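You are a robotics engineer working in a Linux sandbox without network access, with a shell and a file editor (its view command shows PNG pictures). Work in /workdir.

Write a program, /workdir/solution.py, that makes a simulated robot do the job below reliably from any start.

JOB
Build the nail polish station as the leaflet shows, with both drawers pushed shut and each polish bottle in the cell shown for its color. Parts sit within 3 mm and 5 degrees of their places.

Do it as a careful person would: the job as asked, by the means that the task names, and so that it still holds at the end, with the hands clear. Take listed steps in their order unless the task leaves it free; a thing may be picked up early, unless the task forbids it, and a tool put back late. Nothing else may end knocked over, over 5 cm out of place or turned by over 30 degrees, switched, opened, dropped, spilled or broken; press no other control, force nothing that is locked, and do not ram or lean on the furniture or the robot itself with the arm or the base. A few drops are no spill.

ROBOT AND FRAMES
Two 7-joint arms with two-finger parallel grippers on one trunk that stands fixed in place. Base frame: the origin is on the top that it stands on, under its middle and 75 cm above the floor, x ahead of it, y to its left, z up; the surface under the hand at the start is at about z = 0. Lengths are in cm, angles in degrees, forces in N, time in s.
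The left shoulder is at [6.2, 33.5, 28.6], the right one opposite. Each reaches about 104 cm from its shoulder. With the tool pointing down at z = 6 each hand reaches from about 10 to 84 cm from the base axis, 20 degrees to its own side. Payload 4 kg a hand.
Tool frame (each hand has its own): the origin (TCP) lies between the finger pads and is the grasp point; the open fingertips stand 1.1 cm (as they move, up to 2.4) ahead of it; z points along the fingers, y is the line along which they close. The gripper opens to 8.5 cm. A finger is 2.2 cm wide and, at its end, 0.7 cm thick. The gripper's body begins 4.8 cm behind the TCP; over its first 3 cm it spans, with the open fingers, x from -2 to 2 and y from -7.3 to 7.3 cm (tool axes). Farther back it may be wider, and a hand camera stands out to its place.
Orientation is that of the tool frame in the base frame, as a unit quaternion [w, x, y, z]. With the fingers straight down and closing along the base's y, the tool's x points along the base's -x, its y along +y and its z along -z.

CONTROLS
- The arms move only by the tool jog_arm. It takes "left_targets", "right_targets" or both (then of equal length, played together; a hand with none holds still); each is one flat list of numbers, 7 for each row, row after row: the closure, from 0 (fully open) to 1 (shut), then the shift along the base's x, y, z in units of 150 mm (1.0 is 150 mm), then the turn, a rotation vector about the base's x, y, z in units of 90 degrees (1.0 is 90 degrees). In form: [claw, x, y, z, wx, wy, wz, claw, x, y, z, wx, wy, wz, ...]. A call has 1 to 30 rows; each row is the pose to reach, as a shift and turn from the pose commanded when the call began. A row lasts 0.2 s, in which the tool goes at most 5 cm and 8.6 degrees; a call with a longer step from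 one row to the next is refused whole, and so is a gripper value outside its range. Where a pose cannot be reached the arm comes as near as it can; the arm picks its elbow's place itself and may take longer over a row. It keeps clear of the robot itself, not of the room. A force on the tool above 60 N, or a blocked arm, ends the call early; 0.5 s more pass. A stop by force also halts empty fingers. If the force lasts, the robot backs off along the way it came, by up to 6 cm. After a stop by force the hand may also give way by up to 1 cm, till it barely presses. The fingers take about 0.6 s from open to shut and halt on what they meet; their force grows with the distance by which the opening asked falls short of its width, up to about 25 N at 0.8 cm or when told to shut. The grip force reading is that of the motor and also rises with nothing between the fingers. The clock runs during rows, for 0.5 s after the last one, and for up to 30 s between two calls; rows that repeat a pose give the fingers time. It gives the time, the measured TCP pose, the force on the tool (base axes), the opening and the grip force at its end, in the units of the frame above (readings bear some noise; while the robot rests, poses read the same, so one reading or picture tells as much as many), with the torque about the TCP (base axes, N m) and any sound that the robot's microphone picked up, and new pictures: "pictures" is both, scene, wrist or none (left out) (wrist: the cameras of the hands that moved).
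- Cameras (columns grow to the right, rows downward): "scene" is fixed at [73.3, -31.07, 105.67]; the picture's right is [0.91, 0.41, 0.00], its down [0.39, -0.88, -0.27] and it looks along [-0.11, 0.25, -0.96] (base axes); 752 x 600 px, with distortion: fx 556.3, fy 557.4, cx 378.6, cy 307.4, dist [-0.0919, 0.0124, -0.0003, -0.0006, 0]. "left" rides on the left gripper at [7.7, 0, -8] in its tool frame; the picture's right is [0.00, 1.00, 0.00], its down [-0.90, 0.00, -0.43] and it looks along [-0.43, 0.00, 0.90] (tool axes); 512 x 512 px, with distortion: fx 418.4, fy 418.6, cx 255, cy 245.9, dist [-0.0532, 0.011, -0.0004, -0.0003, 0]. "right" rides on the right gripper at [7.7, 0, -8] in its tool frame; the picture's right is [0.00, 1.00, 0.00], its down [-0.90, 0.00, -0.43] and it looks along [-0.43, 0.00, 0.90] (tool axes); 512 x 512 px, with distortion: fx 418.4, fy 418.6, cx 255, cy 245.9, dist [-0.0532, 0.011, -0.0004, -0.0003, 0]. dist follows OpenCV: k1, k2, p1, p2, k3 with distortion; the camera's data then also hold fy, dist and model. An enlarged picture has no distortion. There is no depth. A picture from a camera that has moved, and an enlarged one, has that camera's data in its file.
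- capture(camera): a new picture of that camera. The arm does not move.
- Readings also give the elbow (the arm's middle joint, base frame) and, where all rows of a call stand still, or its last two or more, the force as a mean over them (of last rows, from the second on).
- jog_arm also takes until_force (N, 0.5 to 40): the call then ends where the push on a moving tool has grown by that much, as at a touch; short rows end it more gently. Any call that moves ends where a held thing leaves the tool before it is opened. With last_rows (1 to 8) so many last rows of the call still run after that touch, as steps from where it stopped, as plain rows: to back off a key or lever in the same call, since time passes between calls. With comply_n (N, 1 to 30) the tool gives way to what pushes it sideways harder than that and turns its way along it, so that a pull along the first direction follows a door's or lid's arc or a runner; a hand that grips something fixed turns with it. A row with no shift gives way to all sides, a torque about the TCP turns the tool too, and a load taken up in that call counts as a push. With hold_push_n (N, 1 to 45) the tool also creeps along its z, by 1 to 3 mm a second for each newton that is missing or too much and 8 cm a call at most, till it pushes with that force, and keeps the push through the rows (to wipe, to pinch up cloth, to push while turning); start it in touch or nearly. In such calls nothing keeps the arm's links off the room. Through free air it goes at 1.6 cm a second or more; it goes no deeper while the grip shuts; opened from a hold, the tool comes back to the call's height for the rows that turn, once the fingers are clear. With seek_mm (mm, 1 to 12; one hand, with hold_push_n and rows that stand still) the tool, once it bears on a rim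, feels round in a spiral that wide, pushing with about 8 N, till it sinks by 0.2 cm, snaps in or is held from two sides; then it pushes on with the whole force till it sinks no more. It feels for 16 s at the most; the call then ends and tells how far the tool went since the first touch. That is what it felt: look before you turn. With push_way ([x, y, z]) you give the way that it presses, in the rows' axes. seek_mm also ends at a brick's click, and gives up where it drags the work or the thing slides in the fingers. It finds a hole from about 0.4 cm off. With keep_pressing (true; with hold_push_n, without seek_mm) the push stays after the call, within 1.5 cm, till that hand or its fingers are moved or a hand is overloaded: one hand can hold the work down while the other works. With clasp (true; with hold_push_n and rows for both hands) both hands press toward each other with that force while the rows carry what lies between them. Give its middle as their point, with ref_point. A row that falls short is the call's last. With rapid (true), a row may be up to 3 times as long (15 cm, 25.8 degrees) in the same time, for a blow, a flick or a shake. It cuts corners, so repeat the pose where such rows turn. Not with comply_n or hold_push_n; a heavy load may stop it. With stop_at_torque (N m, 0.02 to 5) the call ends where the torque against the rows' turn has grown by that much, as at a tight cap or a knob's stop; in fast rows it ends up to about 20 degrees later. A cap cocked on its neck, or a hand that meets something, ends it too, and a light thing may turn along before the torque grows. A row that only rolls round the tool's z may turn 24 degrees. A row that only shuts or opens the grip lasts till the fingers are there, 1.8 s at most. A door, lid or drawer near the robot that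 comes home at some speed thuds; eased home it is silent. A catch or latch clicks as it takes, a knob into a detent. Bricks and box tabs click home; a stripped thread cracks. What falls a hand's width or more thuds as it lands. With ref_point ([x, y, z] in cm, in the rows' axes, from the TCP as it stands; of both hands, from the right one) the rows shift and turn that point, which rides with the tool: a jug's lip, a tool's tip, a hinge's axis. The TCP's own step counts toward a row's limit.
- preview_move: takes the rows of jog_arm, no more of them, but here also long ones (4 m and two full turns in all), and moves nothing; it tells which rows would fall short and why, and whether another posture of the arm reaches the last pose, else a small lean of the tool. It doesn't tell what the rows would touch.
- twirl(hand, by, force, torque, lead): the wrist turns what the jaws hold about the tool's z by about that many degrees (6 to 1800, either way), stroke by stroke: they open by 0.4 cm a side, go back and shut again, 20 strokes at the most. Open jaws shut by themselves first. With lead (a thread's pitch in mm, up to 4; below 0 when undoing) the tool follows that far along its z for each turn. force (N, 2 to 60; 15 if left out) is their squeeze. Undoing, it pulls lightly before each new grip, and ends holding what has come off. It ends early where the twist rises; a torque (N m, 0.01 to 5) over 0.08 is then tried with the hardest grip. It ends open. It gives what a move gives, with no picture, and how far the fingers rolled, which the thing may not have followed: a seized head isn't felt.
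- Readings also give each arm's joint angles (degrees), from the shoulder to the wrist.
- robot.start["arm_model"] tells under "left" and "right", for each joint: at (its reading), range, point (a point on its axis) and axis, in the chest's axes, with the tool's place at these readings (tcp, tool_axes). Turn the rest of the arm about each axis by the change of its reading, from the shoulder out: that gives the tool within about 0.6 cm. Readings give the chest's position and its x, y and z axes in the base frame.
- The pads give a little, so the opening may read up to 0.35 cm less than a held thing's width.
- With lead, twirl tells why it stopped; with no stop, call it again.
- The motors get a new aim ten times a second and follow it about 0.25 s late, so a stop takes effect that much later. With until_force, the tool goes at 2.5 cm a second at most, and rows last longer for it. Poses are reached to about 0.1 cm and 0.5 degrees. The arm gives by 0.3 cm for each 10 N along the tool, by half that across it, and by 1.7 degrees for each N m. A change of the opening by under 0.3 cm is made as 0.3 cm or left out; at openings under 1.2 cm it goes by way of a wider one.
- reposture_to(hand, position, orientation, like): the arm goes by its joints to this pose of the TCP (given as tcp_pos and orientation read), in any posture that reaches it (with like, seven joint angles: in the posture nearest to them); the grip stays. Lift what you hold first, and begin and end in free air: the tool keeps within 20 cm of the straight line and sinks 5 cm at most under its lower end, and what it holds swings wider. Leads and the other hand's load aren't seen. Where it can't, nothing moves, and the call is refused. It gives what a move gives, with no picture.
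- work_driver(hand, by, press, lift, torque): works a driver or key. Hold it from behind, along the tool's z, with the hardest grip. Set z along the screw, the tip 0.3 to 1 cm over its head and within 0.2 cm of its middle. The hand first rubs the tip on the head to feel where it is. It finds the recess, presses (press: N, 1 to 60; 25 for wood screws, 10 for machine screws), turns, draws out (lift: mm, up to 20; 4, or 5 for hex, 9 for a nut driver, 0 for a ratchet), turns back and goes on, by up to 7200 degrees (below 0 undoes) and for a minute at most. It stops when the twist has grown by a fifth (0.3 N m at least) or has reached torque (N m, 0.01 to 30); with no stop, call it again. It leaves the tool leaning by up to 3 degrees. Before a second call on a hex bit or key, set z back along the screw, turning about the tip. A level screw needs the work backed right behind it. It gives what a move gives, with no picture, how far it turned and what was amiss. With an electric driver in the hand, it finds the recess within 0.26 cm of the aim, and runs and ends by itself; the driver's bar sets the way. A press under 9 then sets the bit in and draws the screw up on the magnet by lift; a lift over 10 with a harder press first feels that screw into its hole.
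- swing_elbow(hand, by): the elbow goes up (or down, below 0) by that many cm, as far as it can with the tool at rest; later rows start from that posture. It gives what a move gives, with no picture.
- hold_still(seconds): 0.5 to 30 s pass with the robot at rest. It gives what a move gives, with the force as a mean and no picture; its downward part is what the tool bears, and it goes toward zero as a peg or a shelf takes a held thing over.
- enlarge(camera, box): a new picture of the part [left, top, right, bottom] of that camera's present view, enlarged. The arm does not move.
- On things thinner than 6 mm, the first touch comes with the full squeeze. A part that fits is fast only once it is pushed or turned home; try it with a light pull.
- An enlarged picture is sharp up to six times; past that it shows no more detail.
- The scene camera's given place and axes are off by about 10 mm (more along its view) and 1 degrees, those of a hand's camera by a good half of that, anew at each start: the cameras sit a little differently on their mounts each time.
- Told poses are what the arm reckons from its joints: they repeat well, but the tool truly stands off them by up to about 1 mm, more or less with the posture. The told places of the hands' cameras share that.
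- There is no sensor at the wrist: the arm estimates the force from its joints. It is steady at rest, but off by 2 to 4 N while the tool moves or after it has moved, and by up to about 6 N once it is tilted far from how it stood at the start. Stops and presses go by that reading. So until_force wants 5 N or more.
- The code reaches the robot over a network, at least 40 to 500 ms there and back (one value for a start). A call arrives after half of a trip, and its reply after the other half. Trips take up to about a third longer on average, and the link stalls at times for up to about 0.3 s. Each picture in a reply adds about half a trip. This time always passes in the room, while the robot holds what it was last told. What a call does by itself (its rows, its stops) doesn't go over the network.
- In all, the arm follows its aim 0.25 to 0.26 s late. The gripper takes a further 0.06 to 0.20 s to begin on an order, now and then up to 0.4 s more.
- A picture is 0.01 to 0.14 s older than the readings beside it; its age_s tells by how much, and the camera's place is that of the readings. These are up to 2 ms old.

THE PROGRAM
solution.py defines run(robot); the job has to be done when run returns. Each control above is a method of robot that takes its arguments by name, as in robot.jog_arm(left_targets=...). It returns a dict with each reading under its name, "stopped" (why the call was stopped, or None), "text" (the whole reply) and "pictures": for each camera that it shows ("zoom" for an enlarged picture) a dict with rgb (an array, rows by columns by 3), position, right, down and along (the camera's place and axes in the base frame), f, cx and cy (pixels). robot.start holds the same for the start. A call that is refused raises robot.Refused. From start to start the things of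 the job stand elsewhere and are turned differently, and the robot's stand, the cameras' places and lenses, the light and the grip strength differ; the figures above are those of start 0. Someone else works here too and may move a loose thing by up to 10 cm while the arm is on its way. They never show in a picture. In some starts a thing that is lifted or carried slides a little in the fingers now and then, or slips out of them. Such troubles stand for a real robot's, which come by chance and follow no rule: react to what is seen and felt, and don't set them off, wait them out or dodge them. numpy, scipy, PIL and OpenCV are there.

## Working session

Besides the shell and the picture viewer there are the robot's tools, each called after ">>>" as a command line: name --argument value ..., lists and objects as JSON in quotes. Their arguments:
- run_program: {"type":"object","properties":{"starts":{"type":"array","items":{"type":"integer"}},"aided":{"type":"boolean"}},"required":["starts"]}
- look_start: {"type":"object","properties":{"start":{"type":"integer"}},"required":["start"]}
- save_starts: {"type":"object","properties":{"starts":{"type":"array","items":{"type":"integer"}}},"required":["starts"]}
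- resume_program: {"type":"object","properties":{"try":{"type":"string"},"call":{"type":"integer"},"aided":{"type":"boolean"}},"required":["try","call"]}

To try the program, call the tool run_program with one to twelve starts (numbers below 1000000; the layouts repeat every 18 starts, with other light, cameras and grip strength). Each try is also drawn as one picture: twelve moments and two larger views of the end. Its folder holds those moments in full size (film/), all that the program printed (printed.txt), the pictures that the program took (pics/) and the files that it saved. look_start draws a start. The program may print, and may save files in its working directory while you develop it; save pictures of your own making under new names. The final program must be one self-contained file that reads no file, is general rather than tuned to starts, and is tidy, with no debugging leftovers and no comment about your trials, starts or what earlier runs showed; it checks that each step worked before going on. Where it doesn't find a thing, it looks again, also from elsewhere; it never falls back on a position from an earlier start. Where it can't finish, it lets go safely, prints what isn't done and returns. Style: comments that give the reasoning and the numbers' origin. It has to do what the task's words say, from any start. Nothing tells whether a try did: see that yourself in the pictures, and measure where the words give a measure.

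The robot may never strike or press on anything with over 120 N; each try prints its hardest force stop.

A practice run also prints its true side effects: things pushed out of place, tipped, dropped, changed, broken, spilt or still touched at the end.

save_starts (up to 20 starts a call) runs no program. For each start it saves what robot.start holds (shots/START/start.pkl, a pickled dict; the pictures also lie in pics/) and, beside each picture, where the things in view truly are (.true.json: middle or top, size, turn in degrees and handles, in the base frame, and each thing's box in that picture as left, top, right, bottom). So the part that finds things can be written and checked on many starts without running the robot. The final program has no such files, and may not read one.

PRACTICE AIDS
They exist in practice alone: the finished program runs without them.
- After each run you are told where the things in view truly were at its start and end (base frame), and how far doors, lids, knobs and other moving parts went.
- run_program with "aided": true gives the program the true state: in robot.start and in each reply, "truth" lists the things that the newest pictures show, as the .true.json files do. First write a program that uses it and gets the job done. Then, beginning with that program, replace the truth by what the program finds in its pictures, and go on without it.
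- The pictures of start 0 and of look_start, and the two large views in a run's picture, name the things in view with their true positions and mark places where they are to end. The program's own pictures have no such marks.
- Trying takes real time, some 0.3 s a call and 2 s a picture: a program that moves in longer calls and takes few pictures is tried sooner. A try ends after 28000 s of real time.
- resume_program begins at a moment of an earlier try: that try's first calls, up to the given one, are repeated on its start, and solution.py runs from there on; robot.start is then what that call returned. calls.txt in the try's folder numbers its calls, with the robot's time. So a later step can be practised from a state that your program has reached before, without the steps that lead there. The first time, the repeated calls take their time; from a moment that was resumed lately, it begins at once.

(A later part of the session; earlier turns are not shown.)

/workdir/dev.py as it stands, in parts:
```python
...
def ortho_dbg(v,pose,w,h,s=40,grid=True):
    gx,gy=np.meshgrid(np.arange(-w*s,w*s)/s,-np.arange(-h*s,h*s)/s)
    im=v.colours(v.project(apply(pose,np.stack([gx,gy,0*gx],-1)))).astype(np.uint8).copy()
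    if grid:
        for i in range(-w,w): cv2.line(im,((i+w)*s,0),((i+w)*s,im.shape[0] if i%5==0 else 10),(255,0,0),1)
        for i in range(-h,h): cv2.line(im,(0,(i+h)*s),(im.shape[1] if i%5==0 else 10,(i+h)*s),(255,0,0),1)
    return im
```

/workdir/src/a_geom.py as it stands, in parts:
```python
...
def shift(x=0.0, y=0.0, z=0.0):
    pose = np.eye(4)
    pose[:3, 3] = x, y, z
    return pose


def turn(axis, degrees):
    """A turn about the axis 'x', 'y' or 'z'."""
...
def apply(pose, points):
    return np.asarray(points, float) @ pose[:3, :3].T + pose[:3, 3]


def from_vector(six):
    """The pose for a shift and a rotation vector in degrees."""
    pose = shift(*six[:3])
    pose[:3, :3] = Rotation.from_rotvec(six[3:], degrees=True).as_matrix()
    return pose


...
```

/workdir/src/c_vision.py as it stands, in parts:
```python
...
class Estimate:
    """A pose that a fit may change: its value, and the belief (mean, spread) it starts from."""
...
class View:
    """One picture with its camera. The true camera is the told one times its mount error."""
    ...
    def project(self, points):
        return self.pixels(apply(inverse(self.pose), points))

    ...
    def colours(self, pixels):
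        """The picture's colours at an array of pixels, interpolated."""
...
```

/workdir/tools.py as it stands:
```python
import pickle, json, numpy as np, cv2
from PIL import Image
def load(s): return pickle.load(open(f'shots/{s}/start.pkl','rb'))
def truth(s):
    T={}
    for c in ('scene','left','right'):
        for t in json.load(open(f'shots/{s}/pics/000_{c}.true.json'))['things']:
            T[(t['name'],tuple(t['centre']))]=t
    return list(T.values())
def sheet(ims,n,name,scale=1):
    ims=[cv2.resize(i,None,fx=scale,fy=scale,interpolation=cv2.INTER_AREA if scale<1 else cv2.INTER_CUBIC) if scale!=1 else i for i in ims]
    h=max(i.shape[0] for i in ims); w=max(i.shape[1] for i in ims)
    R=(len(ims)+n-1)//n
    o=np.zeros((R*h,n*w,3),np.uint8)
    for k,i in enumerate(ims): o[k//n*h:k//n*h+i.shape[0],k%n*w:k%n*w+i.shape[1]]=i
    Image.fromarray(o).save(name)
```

View /workdir/v/a.png

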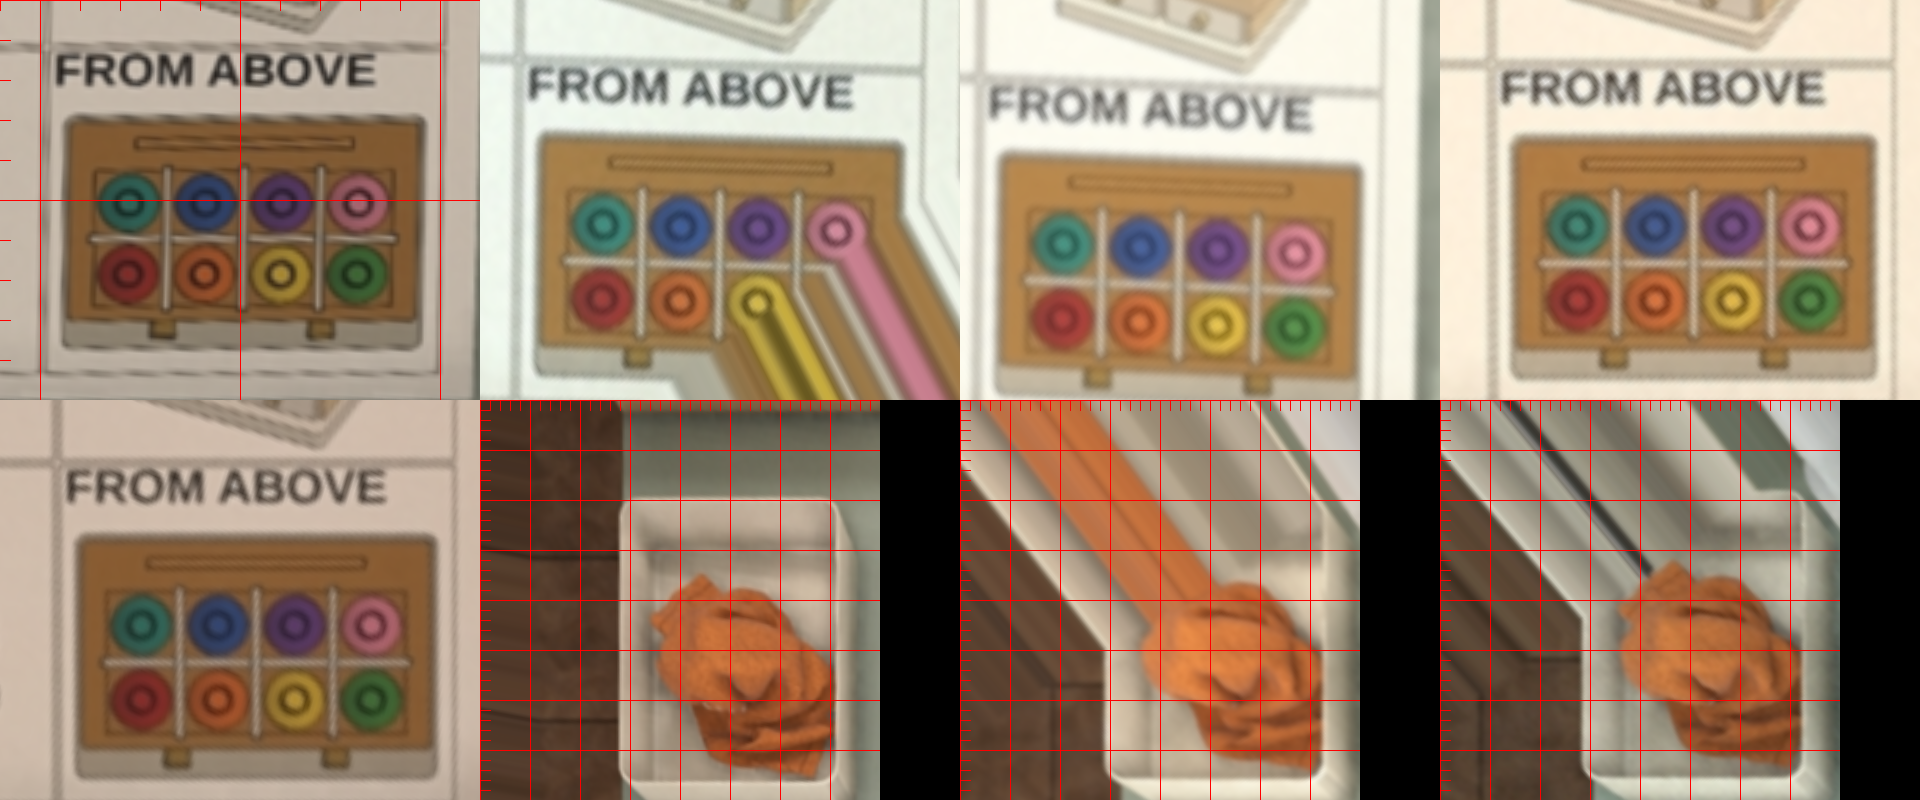

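```bash
cd /workdir
cat > t7.py <<'E'
from dev import *
M=pickle.load(open('scene_mounts.pkl','rb'))
for s in M:
    L=pickle.load(open(f'runs/006_start{s}/log.pkl','rb')); v=View(L[0]['pic'],Estimate(M[s][0],[1]*6)); tr={t['name']:t for t in truth(s)}
    b=tr['station base']; B=shift(*b['centre'][:2],0)@turn('z',b['yaw']); t=tr['bamboo tray']; T=shift(*t['centre'][:2],.8)@turn('z',t['yaw'])
    col=lambda P,pts: np.median(v.colours(v.project(apply(P,pts))),0)
    w=col(B,[[x,y,1.8] for x in(-6,-3,3,6) for y in(-5,0,3)])
    def hsv(c): 
        h=cv2.cvtColor((c/w).astype(np.float32).reshape(-1,1,3),cv2.COLOR_RGB2HSV)[:,0]; return ' '.join('%3d/%.2f/%.2f'%tuple(x) for x in h)
    RK=M[s][1]
    print(s,w.round(),'tab',hsv(col(RK,[[20,y,0] for y in(-15,12,15)]+[[-20,y,0] for y in(-10,0,10)])),'tray',hsv(col(T,[[x,3.7,4] for x in(-6,0,6)])),'well',hsv(col(T,[[x,-1,1] for x in(-3,0,3)])),'rack',hsv(col(RK,[[-10,12,1.2],[10,12,1.2],[0,-14,1.2]])),'floor',hsv(col(RK,[[0,-30,0],[20,-30,0]])),'towel',hsv(col(RK,[[-18,28,8],[-16,30,8],[-19,26,8]])),'basket',hsv(col(RK,[[-20,17,11],[-16,17,11]])))
    H=cv2.cvtColor((v.smooth/w).astype(np.float32),cv2.COLOR_RGB2HSV)
    m=(H[...,1]>.25)&(H[...,2]>.25)
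    tm=np.zeros(m.shape,np.uint8); cv2.fillPoly(tm,[v.project(apply(RK,[[-30,-17,0],[85,-17,0],[85,14,0],[-30,14,0]])).astype(np.int32)],1)
    o=[]
    for lo,hi in((345,368),(10,26),(42,62),(95,150),(160,192),(205,235),(255,295),(315,345)):
        mm=m&(tm>0)&((H[...,0]-lo)%360<hi-lo); n,lab,st,_=cv2.connectedComponentsWithStats(mm.astype(np.uint8))
        if n<2: o.append('-'); continue
        k=1+st[1:,4].argmax(); p=H[lab==k]; o.append('%3d/%.2f/%.2f(%d)'%(np.median((p[:,0]-lo)%360)+lo,np.median(p[:,1]),np.median(p[:,2]),len(p)))
    print('     ',*o)
p=json.load(open('runs/003_start0/pics/008_zoom.json')); p['rgb']=np.array(Image.open('runs/003_start0/pics/008_zoom.png').convert('RGB'))
v=View(p,Estimate(M[0][0],[1]*6)); a=ortho_dbg(v,shift(60.5,-11.5,1.7)@turn('z',90),6,5,80)
L=pickle.load(open('runs/004_start0/log.pkl','rb')); v=View(L[18]['pic'],Estimate(from_vector([.401,.555,.96,-.636,-.444,.036]),[1]*6))
b=ortho_dbg(v,shift(50.96,16.83,2.63)@turn('z',90)@shift(0,-5,0),3,3,130)
sheet([a,b],2,'v/a.png')
E
python3 t7.py
```

```text
0 [250. 233. 209.] tab 159/0.07/0.73 tray  34/0.49/0.89 well  33/0.56/0.81 rack 220/0.10/0.45 floor  20/0.23/0.54 towel  18/0.62/0.68 basket  32/0.04/0.87
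      361/0.62/0.71(322)  23/0.63/0.67(285)  49/0.56/0.75(367) 118/0.44/0.66(308) 179/0.54/0.53(342) 220/0.47/0.87(349) 265/0.45/0.64(336) 328/0.30/0.99(305)
1 [207. 190. 174.] tab 174/0.10/0.83 tray  36/0.45/0.98 well  34/0.48/0.88 rack 219/0.14/0.45 floor  19/0.25/0.47 towel  21/0.59/0.77 basket  43/0.04/0.96
      359/0.61/0.69(383)  24/0.66/0.85(349)  49/0.63/0.90(368) 120/0.42/0.58(332) 179/0.59/0.66(404) 221/0.59/0.78(369) 263/0.42/0.89(270) 329/0.33/0.88(354)
4 [218. 206. 188.] tab 172/0.08/0.82 tray  35/0.45/0.95 well  33/0.49/0.87 rack 221/0.13/0.45 floor  17/0.22/0.47 towel  21/0.60/0.71 basket  32/0.06/0.78
      360/0.62/0.74(374)  23/0.68/0.83(369)  50/0.59/0.89(401) 119/0.40/0.62(352) 181/0.55/0.56(437) 221/0.51/0.89(419) 265/0.47/0.71(376) 329/0.32/0.91(345)
5 [231. 236. 222.] tab 166/0.08/0.78 tray  34/0.48/0.82 well  31/0.53/0.70 rack 221/0.13/0.43 floor  22/0.33/0.43 towel  21/0.60/0.70 basket  36/0.05/0.93
      359/0.58/0.65(350)  24/0.68/0.81(188)  49/0.62/0.86(314) 121/0.41/0.59(318) 180/0.53/0.60(328) 220/0.53/0.84(348) 266/0.44/0.66(317) 332/0.33/0.86(212)
6 [248. 222. 195.] tab 172/0.09/0.72 tray  34/0.44/0.96 well  34/0.50/0.89 rack 221/0.11/0.47 floor  21/0.29/0.47 towel  19/0.58/0.64 basket  34/0.14/0.69
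      358/0.58/0.72(347)  23/0.63/0.77(272)  51/0.52/0.86(344) 120/0.46/0.71(347) 182/0.51/0.65(344) 222/0.58/0.77(379) 264/0.46/0.75(270) 328/0.32/0.90(211)
10 [253. 235. 205.] tab 160/0.07/0.83 tray  35/0.46/0.97 well  33/0.49/0.92 rack 215/0.12/0.46 floor  18/0.17/0.51 towel  20/0.59/0.74 basket  38/0.04/0.95
      360/0.62/0.69(304)  24/0.59/0.79(137)  50/0.55/0.88(329) 116/0.41/0.62(303) 179/0.50/0.61(342) 221/0.58/0.77(294) 265/0.35/0.87(279) 333/0.33/0.86(243)
11 [194. 184. 172.] tab 171/0.10/0.74 tray  34/0.43/0.95 well  33/0.48/0.85 rack 217/0.15/0.43 floor  22/0.33/0.41 towel  21/0.60/0.71 basket  27/0.30/0.59
      355/0.58/0.65(487)  22/0.57/0.79(458)  52/0.57/0.86(509) 126/0.46/0.61(444) 184/0.60/0.62(506) 221/0.59/0.73(585) 260/0.50/0.78(370) 325/0.33/0.85(325)
13 [255. 255. 242.] tab  98/0.07/0.78 tray  33/0.45/0.93 well  32/0.54/0.80 rack 231/0.05/0.44 floor  20/0.34/0.47 towel  22/0.62/0.71 basket  32/0.10/0.88
      360/0.59/0.66(347)  24/0.61/0.86(230)  49/0.55/0.91(317) 112/0.46/0.67(276) 176/0.54/0.61(315) 221/0.51/0.68(339) 272/0.33/0.82(187) 334/0.27/0.98(173)
15 [255. 242. 213.] tab 147/0.02/0.78 tray  32/0.46/0.95 well  31/0.51/0.89 rack 246/0.07/0.41 floor  19/0.34/0.45 towel  19/0.60/0.74 basket  28/0.15/0.82
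      360/0.56/0.70(332)  24/0.66/0.85(224)  48/0.57/0.87(339) 117/0.40/0.57(282) 181/0.52/0.61(319) 223/0.54/0.71(338) 268/0.46/0.73(267) 332/0.33/0.86(178)
17 [234. 228. 213.] tab 171/0.09/0.77 tray  33/0.42/0.89 well  32/0.47/0.78 rack 221/0.15/0.42 floor  17/0.28/0.42 towel  21/0.60/0.68 basket  33/0.09/0.73
      357/0.56/0.67(449)  23/0.65/0.74(449)  49/0.62/0.84(419) 124/0.44/0.58(395) 181/0.55/0.56(421) 221/0.52/0.83(445) 265/0.48/0.70(374) 329/0.34/0.83(379)
```

View /workdir/v/a.png

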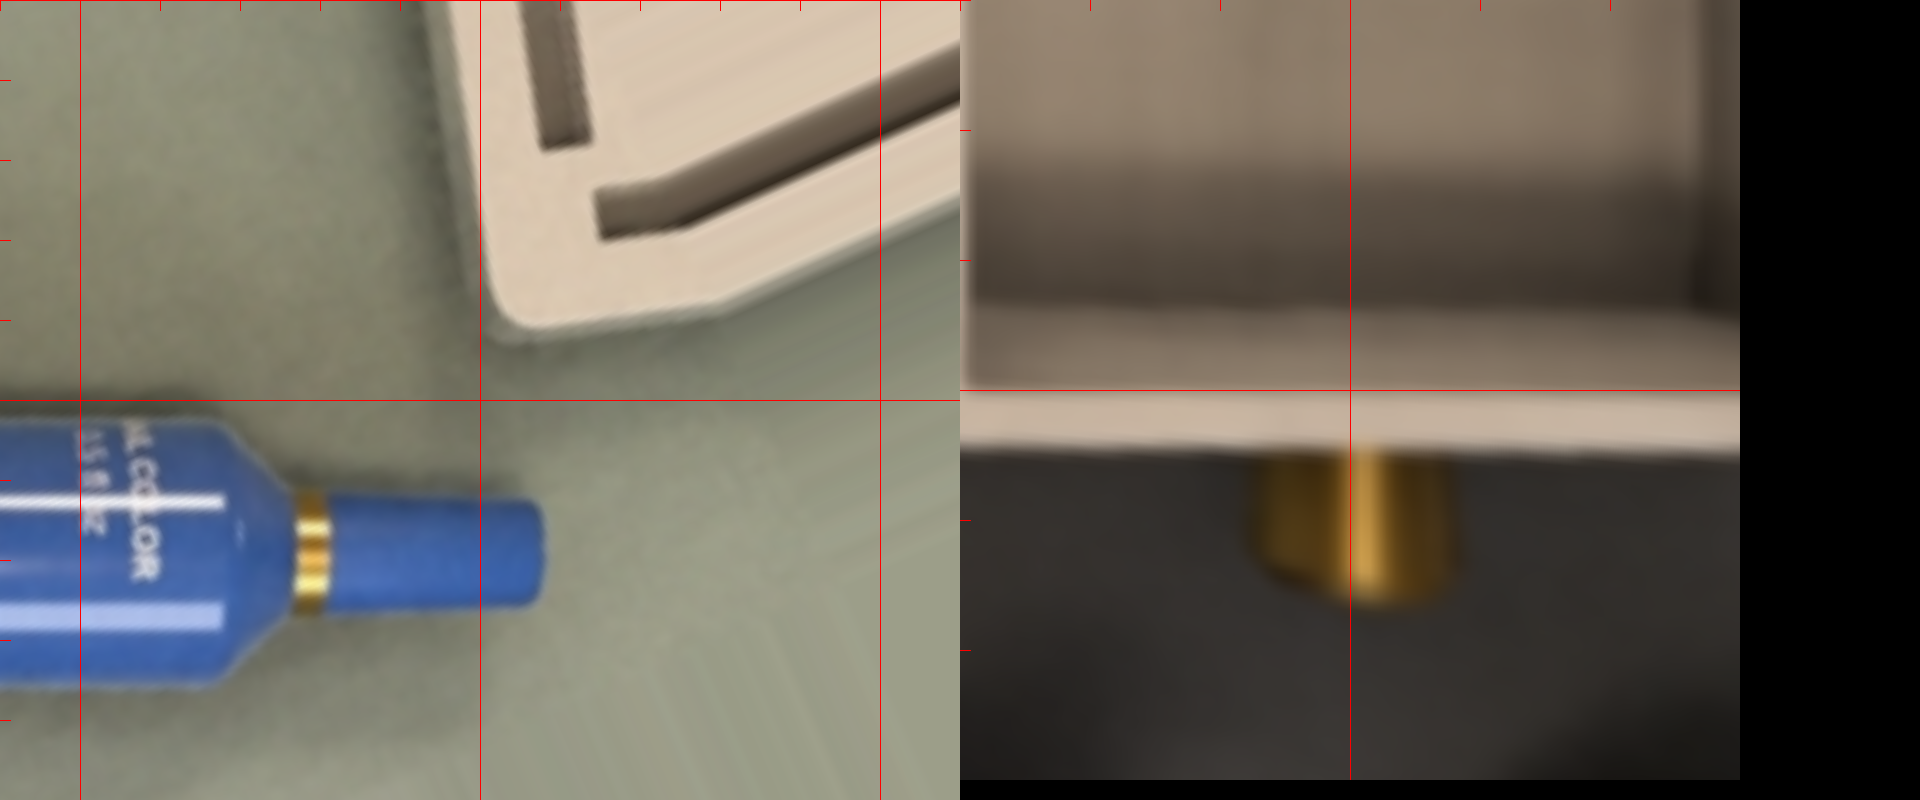

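```bash
cd /workdir; ls; cat src/a_geom.py src/b_shapes.py
```

```text
dev.py
exp.py
pics
runs
scene_mounts.pkl
shots
solution.py
src
start0
t1.py
t2.py
t3.py
t4.py
t5.py
t6.py
t7.py
tools.py
v
xlib.py
import itertools

import cv2
import numpy as np
from scipy.spatial.transform import Rotation

# --------------------------------------------------------------------------
# Poses. All are 4 x 4 matrices; lengths are in cm and angles in degrees.
# --------------------------------------------------------------------------

UP = np.array([0.0, 0.0, 1.0])


def shift(x=0.0, y=0.0, z=0.0):
    pose = np.eye(4)
    pose[:3, 3] = x, y, z
    return pose


def turn(axis, degrees):
    """A turn about the axis 'x', 'y' or 'z'."""
    i = 'xyz'.index(axis)
    j, k = (i + 1) % 3, (i + 2) % 3
    pose = np.eye(4)
    pose[j, j] = pose[k, k] = np.cos(np.radians(degrees))
    pose[k, j] = np.sin(np.radians(degrees))
    pose[j, k] = -pose[k, j]
    return pose


def make_pose(position, axes):
    pose = shift(*position)
    pose[:3, :3] = Rotation.from_matrix(axes).as_matrix()   # squares up rounded axes
    return pose


def inverse(pose):
    back = np.eye(4)
    back[:3, :3] = pose[:3, :3].T
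    back[:3, 3] = -pose[:3, :3].T @ pose[:3, 3]
    return back


def apply(pose, points):
    return np.asarray(points, float) @ pose[:3, :3].T + pose[:3, 3]


def from_vector(six):
    """The pose for a shift and a rotation vector in degrees."""
    pose = shift(*six[:3])
    pose[:3, :3] = Rotation.from_rotvec(six[3:], degrees=True).as_matrix()
    return pose


def to_vector(pose):
    return np.r_[pose[:3, 3], Rotation.from_matrix(pose[:3, :3]).as_rotvec(degrees=True)]


def step_between(start, end):
    """The shift and the turn from one pose to another, in the base's axes."""
    spin = Rotation.from_matrix(end[:3, :3] @ start[:3, :3].T).as_rotvec(degrees=True)
    return np.r_[end[:3, 3] - start[:3, 3], spin]


def stepped(pose, six):
    """The pose after a shift and a turn about its own origin, in the base's axes."""
    moved = from_vector(six)
    moved[:3, :3] = moved[:3, :3] @ pose[:3, :3]
    moved[:3, 3] += pose[:3, 3]
    return moved


def apart(a, b):
    """Distance and angle between two poses."""
    six = step_between(a, b)
    return np.linalg.norm(six[:3]), np.linalg.norm(six[3:])


def yaw_of(pose):
    return np.degrees(np.arctan2(pose[1, 0], pose[0, 0]))


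def lean_of(pose):
    """How far the pose's z axis is from upright."""
    return np.degrees(np.arccos(np.clip(pose[2, 2], -1.0, 1.0)))


def unit(vectors):
    vectors = np.asarray(vectors, float)
    return vectors / np.maximum(np.linalg.norm(vectors, axis=-1, keepdims=True), 1e-9)


# --------------------------------------------------------------------------
# The kit's shapes, measured in close pictures. A part's x runs along its length,
# y to its back and z up, from the middle of its underside.
# --------------------------------------------------------------------------

class Shape:
    """Solid boxes (to hide things and to keep clear of) and the straight edges that show."""

    def __init__(self, boxes, spacing=0.25):
        self.boxes = np.array(boxes, float).reshape(-1, 3, 2).transpose(0, 2, 1)   # low, high corner
        self.spacing = spacing
        self.points, self.along, self.outward = (np.zeros((0, 3)) for _ in range(3))
        self.polarity = np.zeros(0)
        self.names = []

    def edge(self, start, end, outward, polarity=0, trim=0.08):
        """polarity 1: the picture is darker on the edge's outward side; 0: either way."""
        start, end = np.array(start, float), np.array(end, float)
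        length = np.linalg.norm(end - start)
        count = max(3, int(length / self.spacing))
        share = np.linspace(trim, length - trim, count)[:, None] / length
        self.points = np.r_[self.points, start + share * (end - start)]
        self.along = np.r_[self.along, np.tile(unit(end - start), (count, 1))]
        self.outward = np.r_[self.outward, np.tile(outward, (count, 1))]
        self.polarity = np.r_[self.polarity, np.full(count, polarity)]
        self.names += [(tuple(start.round(3).tolist()), tuple(end.round(3).tolist()))] * count

    def rim(self, xs, ys, z, hole=False, polarity=0, trim=0.1):
        """A level rectangle: the outline of a face, or of a hole in one."""
        for side in (0, 1):
            sign = (2 * side - 1) * (-1 if hole else 1)
            self.edge((xs[0], ys[side], z), (xs[1], ys[side], z), (0, sign, 0), polarity, trim)
            self.edge((xs[side], ys[0], z), (xs[side], ys[1], z), (sign, 0, 0), polarity, trim)

    def uprights(self, xs, ys, zs):
        for x, y in itertools.product(xs, ys):
            self.edge((x, y, zs[0]), (x, y, zs[1]), (np.sign(x), np.sign(y), 0))

    def outline(self, view, to_camera):
        """The points that the shape itself doesn't hide, their normals in the picture, polarity."""
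        eye = inverse(to_camera)[:3, 3]
        keep = ~hidden(self.points, eye, np.eye(4), self.boxes, -0.01)
        points = self.points[keep]

        def image_of(vectors):
            return (view.pixels(apply(to_camera, points + 0.01 * vectors[keep]))
                    - view.pixels(apply(to_camera, points)))

        tangent = unit(image_of(self.along))
        normals = np.stack([-tangent[:, 1], tangent[:, 0]], axis=1)
        normals *= np.where(np.sum(normals * image_of(self.outward), axis=1) < 0, -1, 1)[:, None]
        return points, normals, self.polarity[keep]


def around(middle, width):
    return middle - width / 2, middle + width / 2


BASE_TOP = 1.8
SHORT_SLOTS = [(x, 0.15) for x in (-8.8, 0.0, 8.8)]
LONG_SLOT_Y = 5.56


def base_shape():
    shape = Shape([[around(0, 20), around(0, 13.7), (0, BASE_TOP)]])
    shape.rim(around(0, 20), around(0, 13.7), BASE_TOP, polarity=1, trim=0.8)     # round corners
    for x, y in SHORT_SLOTS:
        shape.rim(around(x, 0.7), around(y, 9.0), BASE_TOP, hole=True, polarity=1)
    shape.rim(around(0, 17.1), around(LONG_SLOT_Y, 0.7), BASE_TOP, hole=True, polarity=1)
    return shape


TRAY_TOP = 4.0
WELL_X, WELL_Y = (-8.3, 8.3), (-5.0, 3.0)
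GROOVES_X = (-4.25, 0.0, 4.25)
GROOVE_Y = -1.0
MIRROR_SLOT_Y = 4.6


def tray_shape():
    xs, ys, zs = around(0, 19.4), around(0, 11.7), (0, TRAY_TOP)
    shape = Shape([[xs, ys, (0, 1.0)], [xs, (ys[0], WELL_Y[0]), zs], [xs, (WELL_Y[1], ys[1]), zs],
                   [(xs[0], WELL_X[0]), ys, zs], [(WELL_X[1], xs[1]), ys, zs]])
    shape.rim(xs, ys, TRAY_TOP, trim=0.5)
    shape.rim(WELL_X, WELL_Y, TRAY_TOP, hole=True, polarity=1)
    shape.rim(around(0, 12.1), around(MIRROR_SLOT_Y, 0.55), TRAY_TOP, hole=True, polarity=1)
    for x in GROOVES_X:
        shape.rim(around(x, 0.5), (WELL_Y[0] - 0.3, WELL_Y[1] + 0.3), TRAY_TOP, hole=True, polarity=1) if 0 else None
        for y, out in ((WELL_Y[0], -1), (WELL_Y[1], 1)):
            shape.edge((x - 0.25, y + 0.3 * out, TRAY_TOP), (x + 0.25, y + 0.3 * out, TRAY_TOP), (0, -out, 0), 1)
            for side in (-1, 1):
                shape.edge((x + 0.25 * side, y, TRAY_TOP), (x + 0.25 * side, y + 0.3 * out, TRAY_TOP), (-side, 0, 0), 1)
    for x, out in ((WELL_X[0], -1), (WELL_X[1], 1)):
        shape.edge((x + 0.3 * out, GROOVE_Y - 0.25, TRAY_TOP), (x + 0.3 * out, GROOVE_Y + 0.25, TRAY_TOP), (-out, 0, 0), 1)
        for side in (-1, 1):
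            shape.edge((x, GROOVE_Y + 0.25 * side, TRAY_TOP), (x + 0.3 * out, GROOVE_Y + 0.25 * side, TRAY_TOP), (0, -side, 0), 1)
    return shape


def drawer_shape():
    xs, ys, zs, wall = around(0, 8.0), around(0, 10.0), (0, 3.8), 0.4
    inner_x, inner_y = around(0, 8.0 - 2 * wall), around(0, 10.0 - 2 * wall)
    shape = Shape([[xs, ys, (0, wall)], [xs, (ys[0], inner_y[0]), zs], [xs, (inner_y[1], ys[1]), zs],
                   [(xs[0], inner_x[0]), ys, zs], [(inner_x[1], xs[1]), ys, zs],
                   [around(0, 1.4), (-6.4, -5.0), around(1.9, 1.4)]])
    shape.rim(xs, ys, zs[1], polarity=1, trim=0.2)
    shape.rim(inner_x, inner_y, zs[1], hole=True, polarity=1)
    return shape


def plate_shape(length, thickness, height):
    xs, ys = around(0, length), around(0, thickness)
    shape = Shape([[xs, ys, (0, height)]])
    shape.rim(xs, ys, height)
    shape.rim(xs, ys, 0.0)
    shape.uprights(xs, ys, (0, height))
    return shape
```

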